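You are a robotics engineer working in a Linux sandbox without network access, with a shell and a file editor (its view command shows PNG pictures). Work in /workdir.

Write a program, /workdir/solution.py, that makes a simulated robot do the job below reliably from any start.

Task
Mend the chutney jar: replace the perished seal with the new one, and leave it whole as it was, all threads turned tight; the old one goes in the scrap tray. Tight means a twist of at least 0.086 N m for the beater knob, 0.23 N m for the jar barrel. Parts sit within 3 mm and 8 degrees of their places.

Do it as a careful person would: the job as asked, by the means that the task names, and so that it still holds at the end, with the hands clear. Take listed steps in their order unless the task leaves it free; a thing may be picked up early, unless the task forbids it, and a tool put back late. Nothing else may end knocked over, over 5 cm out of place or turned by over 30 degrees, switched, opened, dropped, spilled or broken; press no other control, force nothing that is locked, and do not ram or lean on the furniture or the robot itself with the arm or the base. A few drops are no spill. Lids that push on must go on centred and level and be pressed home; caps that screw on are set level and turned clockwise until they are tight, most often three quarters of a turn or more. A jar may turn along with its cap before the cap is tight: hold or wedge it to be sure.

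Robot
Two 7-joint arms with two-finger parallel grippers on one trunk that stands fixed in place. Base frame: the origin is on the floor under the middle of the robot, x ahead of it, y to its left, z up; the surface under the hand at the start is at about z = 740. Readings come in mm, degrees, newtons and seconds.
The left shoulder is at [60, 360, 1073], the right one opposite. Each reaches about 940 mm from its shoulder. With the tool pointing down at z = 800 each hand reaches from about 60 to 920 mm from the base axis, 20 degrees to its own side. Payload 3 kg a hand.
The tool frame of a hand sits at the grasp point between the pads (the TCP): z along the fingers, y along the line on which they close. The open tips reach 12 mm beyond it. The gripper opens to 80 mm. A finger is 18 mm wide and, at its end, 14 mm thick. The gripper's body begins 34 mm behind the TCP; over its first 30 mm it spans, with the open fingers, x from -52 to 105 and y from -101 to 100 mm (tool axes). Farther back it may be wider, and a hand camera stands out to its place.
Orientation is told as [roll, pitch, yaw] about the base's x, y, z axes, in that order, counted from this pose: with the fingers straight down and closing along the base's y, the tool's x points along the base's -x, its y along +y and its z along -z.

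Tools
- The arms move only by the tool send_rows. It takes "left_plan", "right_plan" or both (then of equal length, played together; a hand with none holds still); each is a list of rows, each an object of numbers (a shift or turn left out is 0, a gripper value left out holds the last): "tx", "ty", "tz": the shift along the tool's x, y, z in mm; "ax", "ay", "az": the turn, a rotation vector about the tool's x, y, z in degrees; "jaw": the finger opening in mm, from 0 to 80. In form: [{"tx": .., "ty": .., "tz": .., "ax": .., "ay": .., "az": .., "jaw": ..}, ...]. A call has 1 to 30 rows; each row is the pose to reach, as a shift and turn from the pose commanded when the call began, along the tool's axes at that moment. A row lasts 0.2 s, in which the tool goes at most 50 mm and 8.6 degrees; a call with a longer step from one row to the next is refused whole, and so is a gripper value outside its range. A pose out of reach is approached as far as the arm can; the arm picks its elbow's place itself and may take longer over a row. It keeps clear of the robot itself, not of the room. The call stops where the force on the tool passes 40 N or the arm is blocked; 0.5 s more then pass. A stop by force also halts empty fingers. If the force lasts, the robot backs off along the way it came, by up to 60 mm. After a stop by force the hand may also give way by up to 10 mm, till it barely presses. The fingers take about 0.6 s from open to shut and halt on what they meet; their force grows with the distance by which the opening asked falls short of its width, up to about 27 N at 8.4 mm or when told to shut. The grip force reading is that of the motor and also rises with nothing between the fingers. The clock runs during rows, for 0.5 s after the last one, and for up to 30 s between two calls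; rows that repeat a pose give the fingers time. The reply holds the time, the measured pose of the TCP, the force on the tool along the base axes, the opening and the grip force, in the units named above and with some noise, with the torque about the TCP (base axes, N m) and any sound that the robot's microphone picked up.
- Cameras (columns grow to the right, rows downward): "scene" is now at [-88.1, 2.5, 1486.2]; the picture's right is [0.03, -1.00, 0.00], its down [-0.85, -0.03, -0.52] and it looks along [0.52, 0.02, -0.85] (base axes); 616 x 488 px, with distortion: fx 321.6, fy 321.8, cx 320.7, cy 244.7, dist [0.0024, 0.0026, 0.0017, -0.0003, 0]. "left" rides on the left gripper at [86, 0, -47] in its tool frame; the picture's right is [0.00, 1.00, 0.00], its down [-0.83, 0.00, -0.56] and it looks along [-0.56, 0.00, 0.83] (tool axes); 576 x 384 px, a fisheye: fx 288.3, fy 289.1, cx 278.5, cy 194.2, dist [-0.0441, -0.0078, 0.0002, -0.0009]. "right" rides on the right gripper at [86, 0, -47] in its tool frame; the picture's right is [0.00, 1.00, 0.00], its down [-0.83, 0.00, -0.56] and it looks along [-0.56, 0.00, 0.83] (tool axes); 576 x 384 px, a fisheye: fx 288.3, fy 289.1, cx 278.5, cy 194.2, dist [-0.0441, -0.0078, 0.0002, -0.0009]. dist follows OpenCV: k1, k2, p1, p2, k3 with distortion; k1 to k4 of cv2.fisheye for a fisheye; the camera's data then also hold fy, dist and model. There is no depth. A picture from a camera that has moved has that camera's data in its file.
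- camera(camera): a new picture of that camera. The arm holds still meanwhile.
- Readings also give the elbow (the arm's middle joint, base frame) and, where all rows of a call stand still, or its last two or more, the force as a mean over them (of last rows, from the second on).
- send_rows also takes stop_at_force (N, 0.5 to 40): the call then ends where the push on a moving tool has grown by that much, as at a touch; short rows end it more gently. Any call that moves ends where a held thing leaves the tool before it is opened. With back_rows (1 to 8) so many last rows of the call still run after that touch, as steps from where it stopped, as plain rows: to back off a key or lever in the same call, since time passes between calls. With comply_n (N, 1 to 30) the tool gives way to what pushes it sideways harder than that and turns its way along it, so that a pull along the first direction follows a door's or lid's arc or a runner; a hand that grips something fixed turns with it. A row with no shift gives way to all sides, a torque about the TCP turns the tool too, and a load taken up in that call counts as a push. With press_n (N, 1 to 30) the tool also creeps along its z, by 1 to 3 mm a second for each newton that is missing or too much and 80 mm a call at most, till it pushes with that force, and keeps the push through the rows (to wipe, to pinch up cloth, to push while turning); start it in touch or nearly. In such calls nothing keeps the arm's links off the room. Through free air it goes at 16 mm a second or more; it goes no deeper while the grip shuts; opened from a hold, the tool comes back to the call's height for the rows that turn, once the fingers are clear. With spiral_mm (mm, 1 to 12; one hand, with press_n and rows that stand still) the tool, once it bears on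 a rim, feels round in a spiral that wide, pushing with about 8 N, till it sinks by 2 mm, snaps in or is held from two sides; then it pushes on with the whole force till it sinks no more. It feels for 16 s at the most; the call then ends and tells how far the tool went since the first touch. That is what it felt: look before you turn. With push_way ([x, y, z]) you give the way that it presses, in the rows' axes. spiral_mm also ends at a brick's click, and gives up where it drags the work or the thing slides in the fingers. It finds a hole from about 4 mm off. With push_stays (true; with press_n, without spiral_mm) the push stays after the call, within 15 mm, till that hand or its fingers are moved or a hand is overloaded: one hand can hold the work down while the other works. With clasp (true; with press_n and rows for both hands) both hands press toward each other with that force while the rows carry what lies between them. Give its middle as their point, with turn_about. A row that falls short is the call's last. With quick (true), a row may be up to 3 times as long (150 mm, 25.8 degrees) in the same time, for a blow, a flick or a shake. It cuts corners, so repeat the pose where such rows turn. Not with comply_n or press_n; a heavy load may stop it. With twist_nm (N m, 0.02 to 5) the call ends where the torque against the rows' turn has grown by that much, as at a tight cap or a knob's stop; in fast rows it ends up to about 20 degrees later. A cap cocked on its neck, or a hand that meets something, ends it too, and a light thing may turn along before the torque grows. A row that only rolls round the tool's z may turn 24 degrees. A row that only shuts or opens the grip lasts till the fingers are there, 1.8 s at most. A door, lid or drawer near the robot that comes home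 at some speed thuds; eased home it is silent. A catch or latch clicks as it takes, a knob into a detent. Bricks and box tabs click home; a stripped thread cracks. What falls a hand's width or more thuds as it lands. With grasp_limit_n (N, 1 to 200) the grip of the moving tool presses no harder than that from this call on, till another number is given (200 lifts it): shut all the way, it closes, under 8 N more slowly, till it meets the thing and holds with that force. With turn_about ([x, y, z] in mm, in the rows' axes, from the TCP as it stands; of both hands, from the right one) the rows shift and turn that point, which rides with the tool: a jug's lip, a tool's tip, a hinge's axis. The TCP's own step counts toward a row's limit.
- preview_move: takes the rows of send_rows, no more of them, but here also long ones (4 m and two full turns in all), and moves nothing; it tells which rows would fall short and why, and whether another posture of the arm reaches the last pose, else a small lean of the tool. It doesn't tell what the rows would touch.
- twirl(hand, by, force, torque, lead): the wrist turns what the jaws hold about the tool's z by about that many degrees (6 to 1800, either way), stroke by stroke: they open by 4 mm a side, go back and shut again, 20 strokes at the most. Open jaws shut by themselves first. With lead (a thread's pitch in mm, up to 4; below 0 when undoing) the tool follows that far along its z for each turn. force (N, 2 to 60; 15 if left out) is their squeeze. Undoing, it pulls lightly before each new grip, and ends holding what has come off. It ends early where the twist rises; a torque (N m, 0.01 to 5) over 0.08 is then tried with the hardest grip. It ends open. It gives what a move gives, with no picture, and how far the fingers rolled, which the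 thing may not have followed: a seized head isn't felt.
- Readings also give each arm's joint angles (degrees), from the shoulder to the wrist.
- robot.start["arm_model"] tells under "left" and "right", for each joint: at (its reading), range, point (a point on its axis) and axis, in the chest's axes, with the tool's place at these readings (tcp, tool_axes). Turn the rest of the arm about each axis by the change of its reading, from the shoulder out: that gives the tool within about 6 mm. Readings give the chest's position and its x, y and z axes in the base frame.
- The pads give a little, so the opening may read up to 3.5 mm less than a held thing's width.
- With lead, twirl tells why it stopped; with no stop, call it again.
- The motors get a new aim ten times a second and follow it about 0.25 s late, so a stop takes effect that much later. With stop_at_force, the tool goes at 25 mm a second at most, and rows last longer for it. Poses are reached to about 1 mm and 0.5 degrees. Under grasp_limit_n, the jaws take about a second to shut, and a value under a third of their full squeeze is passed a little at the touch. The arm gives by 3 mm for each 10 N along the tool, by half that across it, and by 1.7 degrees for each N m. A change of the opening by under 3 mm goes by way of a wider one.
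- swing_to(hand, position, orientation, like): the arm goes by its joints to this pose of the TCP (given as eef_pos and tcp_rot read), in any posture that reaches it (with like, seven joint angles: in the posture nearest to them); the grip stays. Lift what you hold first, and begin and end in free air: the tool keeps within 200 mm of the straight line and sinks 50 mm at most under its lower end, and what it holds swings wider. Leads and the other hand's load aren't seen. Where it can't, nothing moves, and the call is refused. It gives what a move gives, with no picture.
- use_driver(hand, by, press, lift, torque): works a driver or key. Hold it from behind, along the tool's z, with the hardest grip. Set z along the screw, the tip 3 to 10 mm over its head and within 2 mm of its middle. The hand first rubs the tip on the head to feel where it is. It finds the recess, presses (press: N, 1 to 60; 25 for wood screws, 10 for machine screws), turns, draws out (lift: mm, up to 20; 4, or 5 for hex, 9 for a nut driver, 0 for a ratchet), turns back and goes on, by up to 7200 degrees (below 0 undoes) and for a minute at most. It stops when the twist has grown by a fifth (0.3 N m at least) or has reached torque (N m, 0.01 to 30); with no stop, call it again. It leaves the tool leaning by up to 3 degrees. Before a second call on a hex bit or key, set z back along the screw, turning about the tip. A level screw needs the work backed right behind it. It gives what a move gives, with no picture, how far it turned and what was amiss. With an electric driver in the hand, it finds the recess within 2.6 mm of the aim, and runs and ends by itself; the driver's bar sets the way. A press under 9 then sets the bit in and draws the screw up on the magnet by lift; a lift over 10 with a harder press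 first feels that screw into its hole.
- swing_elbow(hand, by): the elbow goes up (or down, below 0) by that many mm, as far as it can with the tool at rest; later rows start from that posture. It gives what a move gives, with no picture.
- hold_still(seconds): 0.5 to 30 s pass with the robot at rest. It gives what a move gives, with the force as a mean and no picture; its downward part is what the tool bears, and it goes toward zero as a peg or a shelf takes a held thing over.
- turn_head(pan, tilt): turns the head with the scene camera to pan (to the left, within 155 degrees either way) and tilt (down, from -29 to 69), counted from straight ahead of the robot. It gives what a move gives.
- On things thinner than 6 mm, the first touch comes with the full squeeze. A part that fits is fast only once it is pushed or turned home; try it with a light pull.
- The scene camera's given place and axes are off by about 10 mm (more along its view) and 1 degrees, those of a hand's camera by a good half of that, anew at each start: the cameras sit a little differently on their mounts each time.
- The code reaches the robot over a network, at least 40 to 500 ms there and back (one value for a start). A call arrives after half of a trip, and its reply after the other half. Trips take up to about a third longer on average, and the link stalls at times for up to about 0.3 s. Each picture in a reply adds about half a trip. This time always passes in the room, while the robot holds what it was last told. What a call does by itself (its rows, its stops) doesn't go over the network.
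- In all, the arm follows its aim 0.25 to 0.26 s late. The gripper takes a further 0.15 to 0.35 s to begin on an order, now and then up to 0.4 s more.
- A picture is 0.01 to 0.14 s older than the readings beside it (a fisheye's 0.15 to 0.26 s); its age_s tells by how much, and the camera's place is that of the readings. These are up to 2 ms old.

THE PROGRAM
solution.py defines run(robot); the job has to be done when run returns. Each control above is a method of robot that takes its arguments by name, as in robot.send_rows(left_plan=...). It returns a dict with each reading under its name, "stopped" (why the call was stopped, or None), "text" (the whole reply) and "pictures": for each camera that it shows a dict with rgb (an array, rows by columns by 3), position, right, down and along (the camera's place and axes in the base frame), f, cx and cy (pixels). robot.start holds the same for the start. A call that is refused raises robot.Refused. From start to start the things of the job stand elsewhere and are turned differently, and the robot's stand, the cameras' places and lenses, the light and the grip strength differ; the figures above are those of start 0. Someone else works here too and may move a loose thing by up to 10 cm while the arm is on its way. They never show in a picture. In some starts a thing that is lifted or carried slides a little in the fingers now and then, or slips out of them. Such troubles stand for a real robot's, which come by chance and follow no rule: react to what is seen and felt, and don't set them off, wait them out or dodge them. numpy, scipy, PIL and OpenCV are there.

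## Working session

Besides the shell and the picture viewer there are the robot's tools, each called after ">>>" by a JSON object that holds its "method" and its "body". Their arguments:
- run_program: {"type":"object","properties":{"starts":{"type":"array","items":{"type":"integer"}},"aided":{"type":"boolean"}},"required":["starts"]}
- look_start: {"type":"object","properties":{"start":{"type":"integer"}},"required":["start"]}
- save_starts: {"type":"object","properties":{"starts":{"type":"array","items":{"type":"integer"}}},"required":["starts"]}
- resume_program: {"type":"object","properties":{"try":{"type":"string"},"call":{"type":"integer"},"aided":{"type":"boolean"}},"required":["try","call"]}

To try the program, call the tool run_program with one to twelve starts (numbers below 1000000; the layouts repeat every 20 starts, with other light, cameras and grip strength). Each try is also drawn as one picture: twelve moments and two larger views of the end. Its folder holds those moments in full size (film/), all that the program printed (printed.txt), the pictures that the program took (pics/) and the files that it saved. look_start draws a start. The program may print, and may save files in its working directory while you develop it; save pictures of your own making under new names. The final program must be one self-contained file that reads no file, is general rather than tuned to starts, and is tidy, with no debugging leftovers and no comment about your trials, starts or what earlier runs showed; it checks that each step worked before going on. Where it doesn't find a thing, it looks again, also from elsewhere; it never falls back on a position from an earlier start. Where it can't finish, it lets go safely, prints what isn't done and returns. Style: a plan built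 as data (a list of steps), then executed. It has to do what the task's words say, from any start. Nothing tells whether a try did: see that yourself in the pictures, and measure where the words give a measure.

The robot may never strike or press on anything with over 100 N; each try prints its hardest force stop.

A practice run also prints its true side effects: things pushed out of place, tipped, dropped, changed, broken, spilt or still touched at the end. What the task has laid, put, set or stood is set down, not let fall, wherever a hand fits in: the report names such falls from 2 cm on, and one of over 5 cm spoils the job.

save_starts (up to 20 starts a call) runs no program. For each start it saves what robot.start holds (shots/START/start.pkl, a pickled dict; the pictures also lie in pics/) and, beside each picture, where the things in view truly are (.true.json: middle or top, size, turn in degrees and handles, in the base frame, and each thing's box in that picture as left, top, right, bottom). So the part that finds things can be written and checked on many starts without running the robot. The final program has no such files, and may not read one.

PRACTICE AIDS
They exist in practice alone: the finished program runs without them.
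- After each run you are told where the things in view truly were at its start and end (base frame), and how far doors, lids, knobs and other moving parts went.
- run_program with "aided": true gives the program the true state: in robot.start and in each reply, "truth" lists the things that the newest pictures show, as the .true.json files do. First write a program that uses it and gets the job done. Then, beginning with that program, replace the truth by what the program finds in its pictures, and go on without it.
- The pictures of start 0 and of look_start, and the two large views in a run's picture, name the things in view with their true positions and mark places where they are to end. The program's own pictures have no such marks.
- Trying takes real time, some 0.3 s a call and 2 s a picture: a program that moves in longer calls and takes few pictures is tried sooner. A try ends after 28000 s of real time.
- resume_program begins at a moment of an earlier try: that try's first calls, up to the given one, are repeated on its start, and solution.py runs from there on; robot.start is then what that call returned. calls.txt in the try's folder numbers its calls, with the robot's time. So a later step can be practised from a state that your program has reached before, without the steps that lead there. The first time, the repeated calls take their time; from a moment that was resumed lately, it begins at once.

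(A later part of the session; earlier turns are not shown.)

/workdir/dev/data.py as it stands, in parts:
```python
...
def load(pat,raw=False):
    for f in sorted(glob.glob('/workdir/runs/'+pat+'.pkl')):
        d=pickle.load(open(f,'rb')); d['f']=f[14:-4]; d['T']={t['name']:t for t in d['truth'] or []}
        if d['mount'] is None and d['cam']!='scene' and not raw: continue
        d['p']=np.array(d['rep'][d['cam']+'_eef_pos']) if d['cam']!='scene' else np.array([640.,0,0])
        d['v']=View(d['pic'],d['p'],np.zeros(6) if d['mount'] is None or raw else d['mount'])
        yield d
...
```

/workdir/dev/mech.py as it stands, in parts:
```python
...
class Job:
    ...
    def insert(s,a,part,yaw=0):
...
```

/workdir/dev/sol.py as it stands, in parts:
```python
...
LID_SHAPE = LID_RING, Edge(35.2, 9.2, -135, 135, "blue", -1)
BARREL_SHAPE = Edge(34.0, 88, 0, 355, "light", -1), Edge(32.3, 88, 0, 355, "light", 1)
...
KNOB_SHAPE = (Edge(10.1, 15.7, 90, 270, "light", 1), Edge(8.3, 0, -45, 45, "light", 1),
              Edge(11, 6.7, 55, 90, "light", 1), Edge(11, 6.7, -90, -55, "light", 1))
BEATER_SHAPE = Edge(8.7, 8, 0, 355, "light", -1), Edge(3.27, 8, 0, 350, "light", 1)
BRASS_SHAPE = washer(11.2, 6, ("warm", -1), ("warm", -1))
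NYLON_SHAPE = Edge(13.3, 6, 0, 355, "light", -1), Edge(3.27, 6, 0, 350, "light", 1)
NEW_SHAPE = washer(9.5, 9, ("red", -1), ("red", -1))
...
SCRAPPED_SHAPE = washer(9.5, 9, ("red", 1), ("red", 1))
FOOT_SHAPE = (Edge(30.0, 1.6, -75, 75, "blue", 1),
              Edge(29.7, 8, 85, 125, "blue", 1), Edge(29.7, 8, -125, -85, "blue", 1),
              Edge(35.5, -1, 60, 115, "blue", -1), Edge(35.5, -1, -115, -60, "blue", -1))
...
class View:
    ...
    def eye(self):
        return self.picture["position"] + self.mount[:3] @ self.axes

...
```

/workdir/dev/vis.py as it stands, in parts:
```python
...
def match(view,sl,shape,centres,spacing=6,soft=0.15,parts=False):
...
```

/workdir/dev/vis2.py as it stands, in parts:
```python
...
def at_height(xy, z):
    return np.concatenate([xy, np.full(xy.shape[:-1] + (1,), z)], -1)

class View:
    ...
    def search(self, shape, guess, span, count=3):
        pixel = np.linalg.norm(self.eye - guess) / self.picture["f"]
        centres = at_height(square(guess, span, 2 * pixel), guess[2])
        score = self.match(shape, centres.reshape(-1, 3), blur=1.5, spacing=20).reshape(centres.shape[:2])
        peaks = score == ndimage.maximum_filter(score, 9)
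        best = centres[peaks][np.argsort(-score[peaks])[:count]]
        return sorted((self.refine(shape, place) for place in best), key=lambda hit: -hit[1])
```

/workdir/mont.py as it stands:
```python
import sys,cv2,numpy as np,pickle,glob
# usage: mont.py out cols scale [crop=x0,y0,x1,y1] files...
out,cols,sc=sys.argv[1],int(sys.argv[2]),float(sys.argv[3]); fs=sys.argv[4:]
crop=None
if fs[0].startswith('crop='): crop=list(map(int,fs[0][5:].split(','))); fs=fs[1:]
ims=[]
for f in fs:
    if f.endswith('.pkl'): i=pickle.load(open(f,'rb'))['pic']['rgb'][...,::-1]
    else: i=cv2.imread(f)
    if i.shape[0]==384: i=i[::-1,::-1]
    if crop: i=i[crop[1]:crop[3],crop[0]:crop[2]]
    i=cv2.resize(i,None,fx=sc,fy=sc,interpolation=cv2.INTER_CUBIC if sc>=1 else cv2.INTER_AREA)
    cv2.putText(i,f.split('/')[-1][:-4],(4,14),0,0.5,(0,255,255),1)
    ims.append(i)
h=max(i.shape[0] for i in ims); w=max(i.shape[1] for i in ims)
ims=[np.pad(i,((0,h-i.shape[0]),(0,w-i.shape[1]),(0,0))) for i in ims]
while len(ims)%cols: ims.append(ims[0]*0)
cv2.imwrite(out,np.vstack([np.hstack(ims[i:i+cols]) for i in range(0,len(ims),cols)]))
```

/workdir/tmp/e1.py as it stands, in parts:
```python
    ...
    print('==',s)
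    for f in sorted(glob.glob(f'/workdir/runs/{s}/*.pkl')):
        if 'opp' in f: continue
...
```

```bash
cd /workdir && python3 - <<'E'
import re
for s in (9,10):
    out=[];last=None
    for l in open(f'runs/016_start{s}/log.txt'):
        m=re.match(r"\s+## ([a-z ]+?\d*?) (-?[\d.]+) Tz (\S+) .*'foot': \((\S+),.*'knob': \((\S+), (\S+)\)",l)
        if m and 'undo ' in l and 'barrel' in l and int(float(m[5])-float(m[4])) in range(-2,3) and last is None: continue
        if m:
            t=m[1]
            if t!=last: out.append('\n'+t+':'); last=t
            out.append(f"({m[2]} k{float(m[5])-float(m[4]):.0f} {m[3]})")
    print(s,' '.join(out)[-3600:])
E
```

```text
9 
tight: (20.9 k0 0.04) (18.9 k0 0.13) (16.9 k0 0.15) (14.9 k0 0.14) (12.9 k0 0.23) (10.9 k0 0.25) (8.9 k0 0.29) (6.9 k0 0.11) (4.9 k0 0.36) (2.9 k0 0.37) (0.9 k0 0.38) (-1.1 k0 0.36) 
tight pressed: (-3.1 k0 0.44) (-5.1 k0 0.39) (-7.1 k0 0.46) (-9.1 k0 0.61) (-11.1 k0 0.67) (-13.1 k0 0.68) (-15.1 k0 0.67) (-17.1 k0 0.59) (-19.1 k0 0.66) (-21.1 k0 0.7) (-23.1 k0 0.63) (-25.1 k0 0.56) 
undo: (1.9 k1 -0.07) (3.9 k3 -0.02) (5.9 k5 -0.07) (7.9 k6 -0.03) (9.9 k8 0.03) (11.9 k10 -0.02) (13.9 k12 0.01) (15.9 k14 0.01) (17.9 k16 -0.01) (19.9 k18 -0.01) (21.9 k21 -0.02) (23.9 k22 -0.01) (25.9 k24 0.0) (27.9 k26 -0.01) (29.9 k28 -0.02) (31.9 k31 -0.03) (33.9 k33 -0.04) (35.9 k35 0.05) (37.9 k37 0.0) (39.9 k38 -0.03) (41.9 k40 0.01) (43.9 k43 -0.04) (45.9 k46 -0.01) (47.9 k48 0.07) (49.9 k49 0.01) 
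stay: (13.0 k11 -0.02) (13.0 k11 -0.01) (13.0 k11 -0.01) 
undone with 6: (160.0 k72 -0.01) (160.0 k72 0.02) (160.0 k72 0.0) 
tight 6: (94.0 k11 0.03) (88.0 k6 -0.02) (82.0 k2 0.05) (76.0 k0 0.04) (70.0 k-2 0.03) (64.0 k-3 0.06) (58.0 k-3 0.05) (52.0 k-3 0.01) (46.0 k-3 0.01) (40.0 k-3 0.02) 
tight 12: (94.0 k-7 0.04) (88.0 k-8 0.02) (82.0 k-7 0.04) (76.0 k-7 0.01) (70.0 k-9 0.01) (64.0 k-12 0.12) (58.0 k-14 0.06) (52.0 k-15 0.04) (46.0 k-15 0.06) (40.0 k-15 0.08) 
tight full: (96.0 k-18 0.06) (92.0 k-22 0.1) (88.0 k-26 0.15) (84.0 k330 0.16) (80.0 k327 0.18) (76.0 k324 0.18) (72.0 k320 0.2) (68.0 k319 0.21) (64.0 k319 0.18) (60.0 k318 0.19) (56.0 k318 0.13) (52.0 k318 0.14) (48.0 k318 0.13) (44.0 k318 0.09) (40.0 k318 0.14) (36.0 k317 0.18) (32.0 k317 0.23) (28.0 k316 0.19) (24.0 k316 0.14) (20.0 k315 0.13) (16.0 k315 0.12) (12.0 k315 0.15) (8.0 k315 0.09) (4.0 k315 0.14) (0.0 k315 0.11) (-4.0 k314 0.2) (-8.0 k314 0.18) (-12.0 k313 0.2) (-16.0 k313 0.21) (-20.0 k313 0.23) (-24.0 k313 0.1) (-28.0 k313 0.12) (-32.0 k313 0.11) (-36.0 k313 0.13) (-40.0 k313 0.15) (-44.0 k312 0.25) (-48.0 k312 0.2) (-52.0 k311 0.19) (-56.0 k311 0.18) (-60.0 k311 0.19)
10 
tight: (20.6 k0 0.0) (18.6 k1 0.14) (16.6 k0 0.17) (14.6 k0 0.2) (12.6 k0 0.25) (10.6 k0 0.29) (8.6 k0 0.31) (6.6 k0 0.33) (4.6 k0 0.35) (2.6 k0 0.4) (0.6 k0 0.39) (-1.4 k0 0.37) 
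tight pressed: (-3.4 k0 0.41) (-5.4 k0 0.58) (-7.4 k0 0.56) (-9.4 k0 0.56) (-11.4 k0 0.58) (-13.4 k0 0.57) (-15.4 k0 0.62) (-17.4 k0 0.66) (-19.4 k0 0.63) (-21.4 k0 0.23) (-23.4 k0 0.41) (-25.4 k0 0.64) 
undo: (1.8 k2 -0.05) (3.8 k3 -0.04) (5.8 k5 0.0) (7.8 k7 -0.01) (9.8 k9 -0.02) (11.8 k12 0.01) (13.8 k15 0.0) (15.8 k16 0.0) (17.8 k19 -0.01) (19.8 k20 -0.01) (21.8 k22 0.0) (23.8 k25 0.02) (25.8 k26 -0.04) (27.8 k28 -0.03) (29.8 k31 -0.03) (31.8 k33 -0.01) (33.8 k35 -0.01) (35.8 k37 0.01) (37.8 k39 -0.01) (39.8 k41 0.0) (41.8 k43 -0.03) (43.8 k45 0.02) (45.8 k47 0.0) (47.8 k49 -0.05) (49.8 k52 -0.04) 
stay: (15.0 k18 -0.02) (15.0 k18 -0.05) (15.0 k18 -0.03) 
undone with 6: (160.0 k76 0.0) (160.0 k76 -0.02) (160.0 k76 0.0) 
tight 6: (94.0 k14 -0.02) (88.0 k9 0.01) (82.0 k8 -0.04) (76.0 k7 -0.03) (70.0 k5 0.0) (64.0 k4 -0.01) (58.0 k0 0.01) (52.0 k-1 0.07) (46.0 k-2 0.0) (40.0 k-2 0.01) 
tight 12: (94.0 k-4 0.01) (88.0 k-7 0.04) (82.0 k-10 0.02) (76.0 k-11 0.01) (70.0 k-11 0.03) (64.0 k-11 -0.05) (58.0 k-11 -0.02) (52.0 k-11 0.03) (46.0 k-13 0.03) (40.0 k-14 0.06) 
tight full: (96.0 k-17 0.04) (92.0 k-20 0.1) (88.0 k-22 0.1) (84.0 k-22 0.05) (80.0 k-23 0.08) (76.0 k-24 0.03) (72.0 k-27 0.11) (68.0 k-30 0.1) (64.0 k-34 0.13) (60.0 k-37 0.14) (56.0 k-40 0.18) (52.0 k-44 0.2) (48.0 k312 0.27) (44.0 k310 0.24) (40.0 k309 0.23) (36.0 k309 0.18) (32.0 k309 0.21) (28.0 k308 0.14) (24.0 k308 0.17) (20.0 k308 0.1) (16.0 k308 0.04) (12.0 k308 0.12) (8.0 k307 0.22) (4.0 k307 0.19) (0.0 k307 0.2) (-4.0 k306 0.25) (-8.0 k306 0.24) (-12.0 k306 0.15) (-16.0 k306 0.13) (-20.0 k306 0.06) (-24.0 k305 0.05) (-28.0 k305 0.16) (-32.0 k306 0.27) (-36.0 k305 0.23) (-40.0 k305 0.2) (-44.0 k305 0.24) (-48.0 k304 0.18) (-52.0 k304 0.11) (-56.0 k304 0.13) (-60.0 k304 0.06)
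```

```bash
cd /workdir && grep -c 'search 100' runs/017_*/log.txt; cat > tmp/b1.py <<'E'
import sys; sys.path.insert(0,'/workdir/dev')
from data import *
import collections
SH={'jar7':(LID_SHAPE,859,'jar barrel'),'jar6':(BARREL_SHAPE,778,'jar barrel'),'jar5':(FOOT_SHAPE,778,'beater knob'),'jar1':(FOOT_SHAPE,778,'perished seal'),
 'perished0':(SCRAPPED_SHAPE,744,'perished seal'),'new0':(NEW_SHAPE,756,'new seal'),'nylon1':(NYLON_SHAPE,740,'nylon washer'),'thrust2':(BRASS_SHAPE,740,'thrust washer'),'beater3':(BEATER_SHAPE,740,'wire beater'),'knob4':(KNOB_SHAPE,740,'beater knob'),'barrel5':(BARREL_SHAPE,740,'jar barrel'),'lid6':(LID_SHAPE,740,'chutney jar lid')}
G=collections.defaultdict(list)
for d in load('017_*/*opp*'): G[(d['f'].split('_')[-1],d['f'].split('/')[0])].append(d)
for (k,run),ds in sorted(G.items()):
    sh,z,name=SH[k]
    for a,b in zip(ds[::2],ds[1::2]):
        if k=='new0': z=round(a['all'][name]['foot_top_z'][0])
        g=at_height(a['p'],z); (p,s),(q,t)=a['v'].search(sh,g,8),b['v'].search(sh,g,8)
        ax=(p-a['v'].eye)[:2]; ax/=np.linalg.norm(ax); d=(p-q)[:2]/2
        tr=np.array(a['all'][name]['centre'][:2]) if name in a['all'] else np.nan
        print(k.ljust(10),run[4:].ljust(8),a['cam'][0],'along %.2f across %.2f'%(d@ax,d@[-ax[1],ax[0]]),'scores %.2f %.2f'%(s,t),'mean-truth',(p+q)[:2]/2-tr,'eye z',round(a['v'].eye[2]-z))
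E
python3 tmp/b1.py
```

```text
runs/017_start13/log.txt:0
runs/017_start2/log.txt:0
runs/017_start5/log.txt:0
runs/017_start9/log.txt:0
barrel5    start2   r along -0.78 across -0.23 scores 0.64 0.78 mean-truth [0.33 0.43] eye z 194
barrel5    start5   r along -1.19 across 0.10 scores 0.56 0.71 mean-truth [ 0.03 -0.53] eye z 172
barrel5    start9   r along -0.71 across -0.25 scores 0.65 0.60 mean-truth [ 0.37 -0.51] eye z 190
beater3    start2   r along -0.63 across -0.01 scores 0.87 0.76 mean-truth [0.15 0.44] eye z 118
beater3    start5   r along -0.92 across 0.03 scores 0.91 0.86 mean-truth [ 0.5  -0.46] eye z 97
beater3    start9   r along -0.78 across 0.08 scores 0.89 0.84 mean-truth [ 0.16 -0.35] eye z 112
jar1       start2   r along -0.32 across -0.10 scores 0.57 0.69 mean-truth [0.99 0.48] eye z 136
jar1       start5   r along -0.49 across -0.11 scores 0.59 0.59 mean-truth [1.06 0.18] eye z 114
jar1       start9   r along -0.50 across 0.03 scores 0.58 0.67 mean-truth [-0.04  0.3 ] eye z 133
jar5       start2   r along -0.16 across -0.05 scores 0.57 0.69 mean-truth [0.92 0.46] eye z 138
jar5       start5   r along -0.51 across -0.22 scores 0.62 0.60 mean-truth [ 0.04 -0.67] eye z 115
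jar5       start9   r along -0.36 across -0.09 scores 0.59 0.68 mean-truth [ 0.28 -0.6 ] eye z 132
jar6       start2   r along -0.57 across -0.03 scores 0.68 0.56 mean-truth [0.65 0.59] eye z 199
jar6       start5   r along -0.88 across 0.04 scores 0.62 0.67 mean-truth [ 0.55 -0.3 ] eye z 176
jar6       start9   r along -0.54 across 0.11 scores 0.57 0.68 mean-truth [-0.21 -0.49] eye z 192
jar7       start13  r along -0.09 across 0.09 scores 0.74 0.77 mean-truth [-0.35 -0.31] eye z 129
jar7       start2   r along -0.08 across -0.11 scores 0.73 0.77 mean-truth [0.35 0.61] eye z 127
jar7       start5   r along -0.11 across -0.09 scores 0.75 0.77 mean-truth [ 0.58 -0.45] eye z 105
jar7       start9   r along -0.15 across 0.16 scores 0.72 0.74 mean-truth [ 0.22 -0.32] eye z 122
knob4      start2   r along -0.14 across -0.29 scores 0.72 0.78 mean-truth [0.11 0.22] eye z 122
knob4      start5   r along -0.41 across -0.04 scores 0.76 0.77 mean-truth [ 0.65 -0.68] eye z 102
knob4      start9   r along -0.44 across 0.05 scores 0.74 0.75 mean-truth [-0.34 -0.45] eye z 119
lid6       start2   r along -0.03 across 0.18 scores 0.76 0.77 mean-truth [0.92 0.37] eye z 145
lid6       start5   r along -0.32 across -0.08 scores 0.76 0.77 mean-truth [ 0.46 -0.64] eye z 124
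lid6       start9   r along -0.28 across -0.17 scores 0.75 0.76 mean-truth [-0.46 -0.41] eye z 140
new0       start2   l along -1.10 across -0.12 scores 0.79 0.77 mean-truth [0.13 0.79] eye z 117
new0       start2   r along -0.43 across -0.06 scores 0.83 0.84 mean-truth [0.19 0.09] eye z 113
new0       start5   l along -0.85 across -0.13 scores 0.79 0.76 mean-truth [0.16 0.72] eye z 107
new0       start9   l along -0.94 across 0.09 scores 0.76 0.76 mean-truth [0.39 0.18] eye z 104
nylon1     start2   r along -0.73 across -0.28 scores 0.85 0.83 mean-truth [0.68 0.28] eye z 112
nylon1     start5   r along -1.12 across 0.01 scores 0.85 0.81 mean-truth [ 0.67 -0.14] eye z 87
nylon1     start5   r along -0.92 across 0.06 scores 0.84 0.81 mean-truth [ 0.76 -0.24] eye z 89
nylon1     start9   r along -0.82 across 0.04 scores 0.85 0.83 mean-truth [-0.36 -0.48] eye z 108
perished0  start2   r along -0.59 across -0.07 scores 0.79 0.79 mean-truth [ 0.51 -0.43] eye z 116
perished0  start5   r along -0.79 across 0.02 scores 0.81 0.81 mean-truth [0.12 0.  ] eye z 93
perished0  start9   r along -0.68 across 0.13 scores 0.76 0.80 mean-truth [ 0.13 -0.44] eye z 113
thrust2    start2   r along -0.50 across -0.09 scores 0.83 0.84 mean-truth [0.82 0.15] eye z 111
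thrust2    start5   r along -1.01 across 0.11 scores 0.83 0.83 mean-truth [ 0.41 -0.1 ] eye z 91
thrust2    start9   r along -0.57 across -0.03 scores 0.81 0.83 mean-truth [-0.04 -0.3 ] eye z 109
```

```bash
cd /workdir && ls shots/0 shots/0/pics; python3 mont.py tmp/allscenes.png 5 0.62 $(for i in $(seq 0 19); do ls shots/$i/pics/*scene.png; done); python3 - <<'E'
import pickle,numpy as np
for i in range(20):
    s=pickle.load(open(f'/workdir/shots/{i}/start.pkl','rb'))
    print(i,np.round(s['left_eef_pos']).astype(int),np.round(s['left_elbow']).astype(int),np.round(s['right_eef_pos']).astype(int),np.round(s['right_elbow']).astype(int), s.get('head pan, tilt'))
E
```

```text
shots/0:
pics
start.pkl

shots/0/pics:
000_left.json
000_left.png
000_left.true.json
000_right.json
000_right.png
000_right.true.json
000_scene.json
000_scene.png
000_scene.true.json
0 [ 623  175 1074] [ 178  323 1375] [ 590 -291 1114] [ 120 -350 1393] [1.9, 58.7]
1 [ 443  270 1060] [  -8  358 1392] [ 407  -56 1084] [  48 -352 1397] [11.6, 47.1]
2 [ 618  196 1067] [ 173  330 1377] [ 557 -301 1131] [  82 -351 1397] [-5.7, 46.3]
3 [ 529  101 1136] [ 111  332 1391] [ 564 -261 1059] [ 114 -348 1392] [-7.8, 45.1]
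4 [ 483  231 1099] [  28  353 1400] [ 540 -206 1134] [  84 -345 1399] [6.2, 46.1]
5 [ 614  240 1107] [ 153  340 1384] [ 554 -284 1139] [  83 -350 1400] [-3.1, 53.1]
6 [ 514  181 1058] [  86  345 1398] [ 469 -226 1045] [  35 -352 1397] [-5.9, 38.1]
7 [ 500  296 1086] [  37  352 1399] [ 603 -176 1121] [ 154 -330 1387] [0.9, 41.6]
8 [ 462  253 1085] [   4  356 1397] [ 544 -211 1096] [  95 -346 1393] [1.1, 48.4]
9 [ 543  274 1081] [  84  350 1398] [ 499 -155 1065] [  81 -349 1397] [3.5, 46.6]
10 [ 612  254 1139] [ 142  346 1389] [ 507 -154 1125] [  75 -347 1400] [3.9, 45.8]
11 [ 591  164 1064] [ 154  327 1381] [ 596 -208 1102] [ 146 -337 1387] [-4.0, 44.4]
12 [ 493  283 1055] [  42  354 1398] [ 674 -156 1095] [ 223 -310 1352] [9.5, 45.2]
13 [ 531  373 1062] [  71  360 1400] [ 406  -58 1071] [  51 -352 1400] [13.0, 53.7]
14 [ 606  237 1127] [ 138  342 1389] [ 549 -279 1044] [ 101 -348 1398] [-10.6, 55.4]
15 [ 513  252 1075] [  59  350 1400] [ 522 -186 1047] [  94 -343 1397] [6.6, 58.1]
16 [ 597  239 1069] [ 144  340 1389] [ 564 -263 1049] [ 118 -348 1394] [3.0, 46.2]
17 [ 570  390 1109] [ 101  359 1397] [ 484 -173 1130] [  46 -351 1404] [4.0, 43.0]
18 [ 532  225 1036] [ 101  348 1398] [ 505 -269 1137] [  36 -354 1396] [4.4, 47.5]
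19 [ 586  292 1104] [ 120  350 1396] [ 474 -209 1084] [  31 -353 1398] [-3.0, 50.8]
```

View /workdir/tmp/allscenes.png

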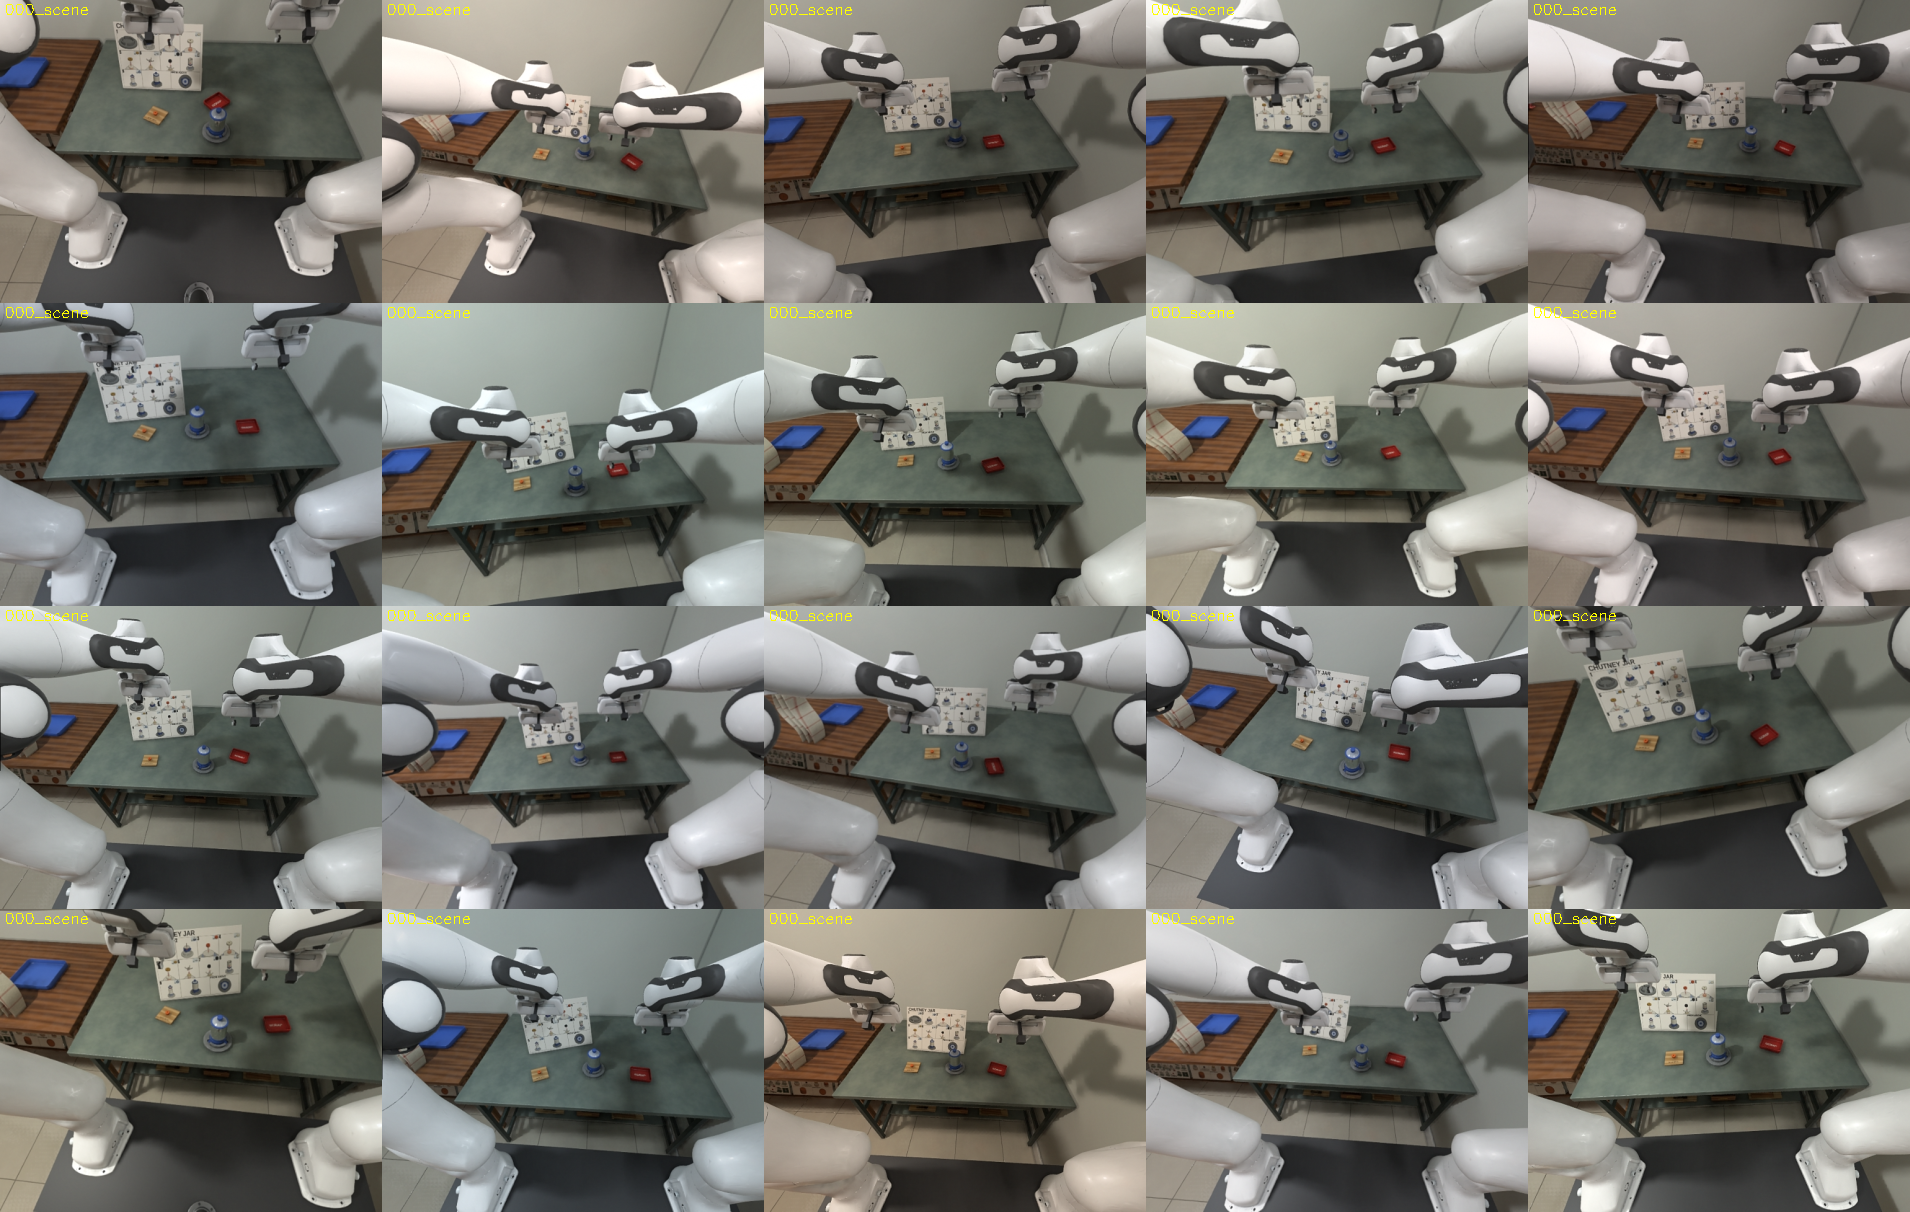

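```bash
cd /workdir && grep -l 'left the\|slipp\|held thing' runs/*/printed.txt runs/*/log.txt 2>/dev/null; for f in $(grep -l 'left the\|slipp\|held thing' runs/01[23]*/printed.txt); do echo == $f; grep -n -B7 -A2 'left the\|held thing' $f | cut -c1-230 | head -24; done
```

```text
runs/013_start2/printed.txt
runs/013_start7/printed.txt
== runs/013_start2/printed.txt
134-103 send_ r  t 531.1 p [760.5, -74.0, 815.5] r [-0.1, 0.0, 0.0] F [-0.13, 0.01, 0.32] Tz 0.01 w 22.7 32.2
135-104 send_ r  t 533.1 p [759.8, -74.1, 842.7] r [-0.1, 0.0, 0.0] F [0.1, 1.0, -1.0] Tz -0.01 w 22.7 32.5
136-105 send_ r  t 534.1 p [759.7, -74.2, 860.0] r [-0.1, 0.0, 0.0] F [-0.1, -0.5, 0.7] Tz 0.04 w 22.7 31.8
137-106 camera right held brass
138-      TRUTH [('jar foot', [759.0, -78.0, 790.0], -2.0, 0), ('thrust washer', [758.0, -74.0, 850.0], -2.0, 0)]
139-107 send_ r  t 535.9 p [676.8, 63.4, 860.3] r [-0.2, 0.0, 0.0] F [0.1, 0.2, -0.2] Tz -0.02 w 22.7 31.6
140-108 send_ r  t 537.5 p [676.2, 62.2, 758.1] r [-0.1, 0.0, 0.0] F [-0.4, -0.2, 1.1] Tz 0.04 w 0.2 22.9
141:109 send_ r {'stop_at_force': 2} t 538.2 p [676.1, 62.0, 758.1] r [-0.1, 0.0, 0.0] F [-0.4, 0.4, -0.2] Tz -0.03 w 0.2 23.3 stopped=stopped in row 1 (right hand): the held thing left the tool; the commanded pose is now the meas
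142-110 send_ r  t 539.4 p [676.1, 62.0, 758.1] r [-0.1, 0.0, 0.0] F [-0.09, 0.06, 0.19] Tz 0.0 w 38.2 0.1
143-111 send_ r  t 540.6 p [676.2, 62.0, 800.5] r [-0.1, 0.0, 0.0] F [-0.3, 0.0, -0.1] Tz 0.02 w 38.2 0.0
== runs/013_start7/printed.txt
82-   TEXT ['fingers rolled: -540.0', 'strokes: 4', 'stopped: it has come off its thread and is still held']
83-      TRUTH [('jar holder', [701.0, 121.0, 754.0], -123.0, 0), ('beater knob', [700.0, 123.0, 836.0], -20.0, 1)]
84-67 send_ l  t 327.1 p [700.2, 122.2, 865.2] r [0.2, 0.6, 99.7] F [-0.4, -0.5, 0.0] Tz -0.02 w 21.2 31.1
85-68 send_ l  t 328.0 p [700.3, 122.3, 865.0] r [0.2, 0.6, 99.7] F [-0.3, -0.1, 0.2] Tz 0.03 w 21.2 31.2
86-69 send_ l {'quick': True} t 330.0 p [701.3, 121.6, 866.3] r [0.1, 0.0, 0.4] F [0.4, -1.3, -0.5] Tz 0.01 w 21.2 31.0
87-70 camera left held knob
88-      TRUTH [('jar holder', [701.0, 121.0, 754.0], -123.0, 0), ('jar foot', [696.0, 125.0, 790.0], -123.0, 0), ('new seal', [716.0, 377.0, 760.0], -82.0, 0), ('jar barrel', [535.0, -200.0, 784.0], 58.0, 0), ('chutney jar lid', 
89:71 send_ l  t 332.6 p [555.4, 159.2, 865.7] r [-0.1, 0.0, 0.1] F [-0.4, 0.8, 0.2] Tz -0.02 w 0.1 24.4 heard=thud stopped=stopped in row 5 (left hand): the held thing left the tool; the commanded pose is now the measured one
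90-72 send_ l  t 334.3 p [556.4, 160.3, 763.8] r [-0.1, 0.0, 0.1] F [-0.2, 0.1, 0.0] Tz -0.03 w 0.1 24.5
91-73 send_ l {'stop_at_force': 2} t 336.8 p [555.8, 159.7, 754.4] r [-0.1, 0.0, 0.1] F [-1.6, -0.1, 0.1] Tz -0.01 w 0.1 25.1
```

```bash
cd /workdir && cat > tmp/v1.py <<'E'
import sys,pickle,glob,cv2,numpy as np
out,cols,scale=sys.argv[1],int(sys.argv[2]),float(sys.argv[3])
crop=None; fs=[]
for a in sys.argv[4:]:
    if a.startswith('crop='): crop=list(map(int,a[5:].split(',')))
    else: fs+=sorted(glob.glob('/workdir/runs/'+a+'.pkl'))
ims=[]
for f in fs:
    im=pickle.load(open(f,'rb'))['pic']['rgb'][...,::-1]
    if crop: im=im[crop[1]:crop[3],crop[0]:crop[2]]
    im=cv2.resize(np.ascontiguousarray(im),None,fx=scale,fy=scale,interpolation=cv2.INTER_AREA if scale<1 else cv2.INTER_CUBIC)
    cv2.putText(im,f[18:-4].replace('start',''),(2,12),0,0.42,(0,255,255),1); ims.append(im)
h=max(i.shape[0] for i in ims); w=max(i.shape[1] for i in ims)
M=np.zeros((h*((len(ims)+cols-1)//cols),w*cols,3),np.uint8)
for k,i in enumerate(ims): M[k//cols*h:k//cols*h+i.shape[0],k%cols*w:k%cols*w+i.shape[1]]=i
cv2.imwrite(out,M); print(M.shape,len(ims))
E
python3 tmp/v1.py tmp/m.png 4 1.1 crop=120,0,440,300 '017_start5/*jar_held' '017_start2/*jar_held' ; grep -A1 'jar_held' runs/017_start[259]/log.txt | grep search | awk '{print $NF}' | tr '\n' ' '
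```

```text
(1320, 1408, 3) 16
0.68 0.69 0.69 0.7 0.63 0.47 0.64 0.63 0.62 0.6 0.66 0.63 0.46 0.68 0.68 0.66 0.67 0.66 0.64 0.55 0.72 
```

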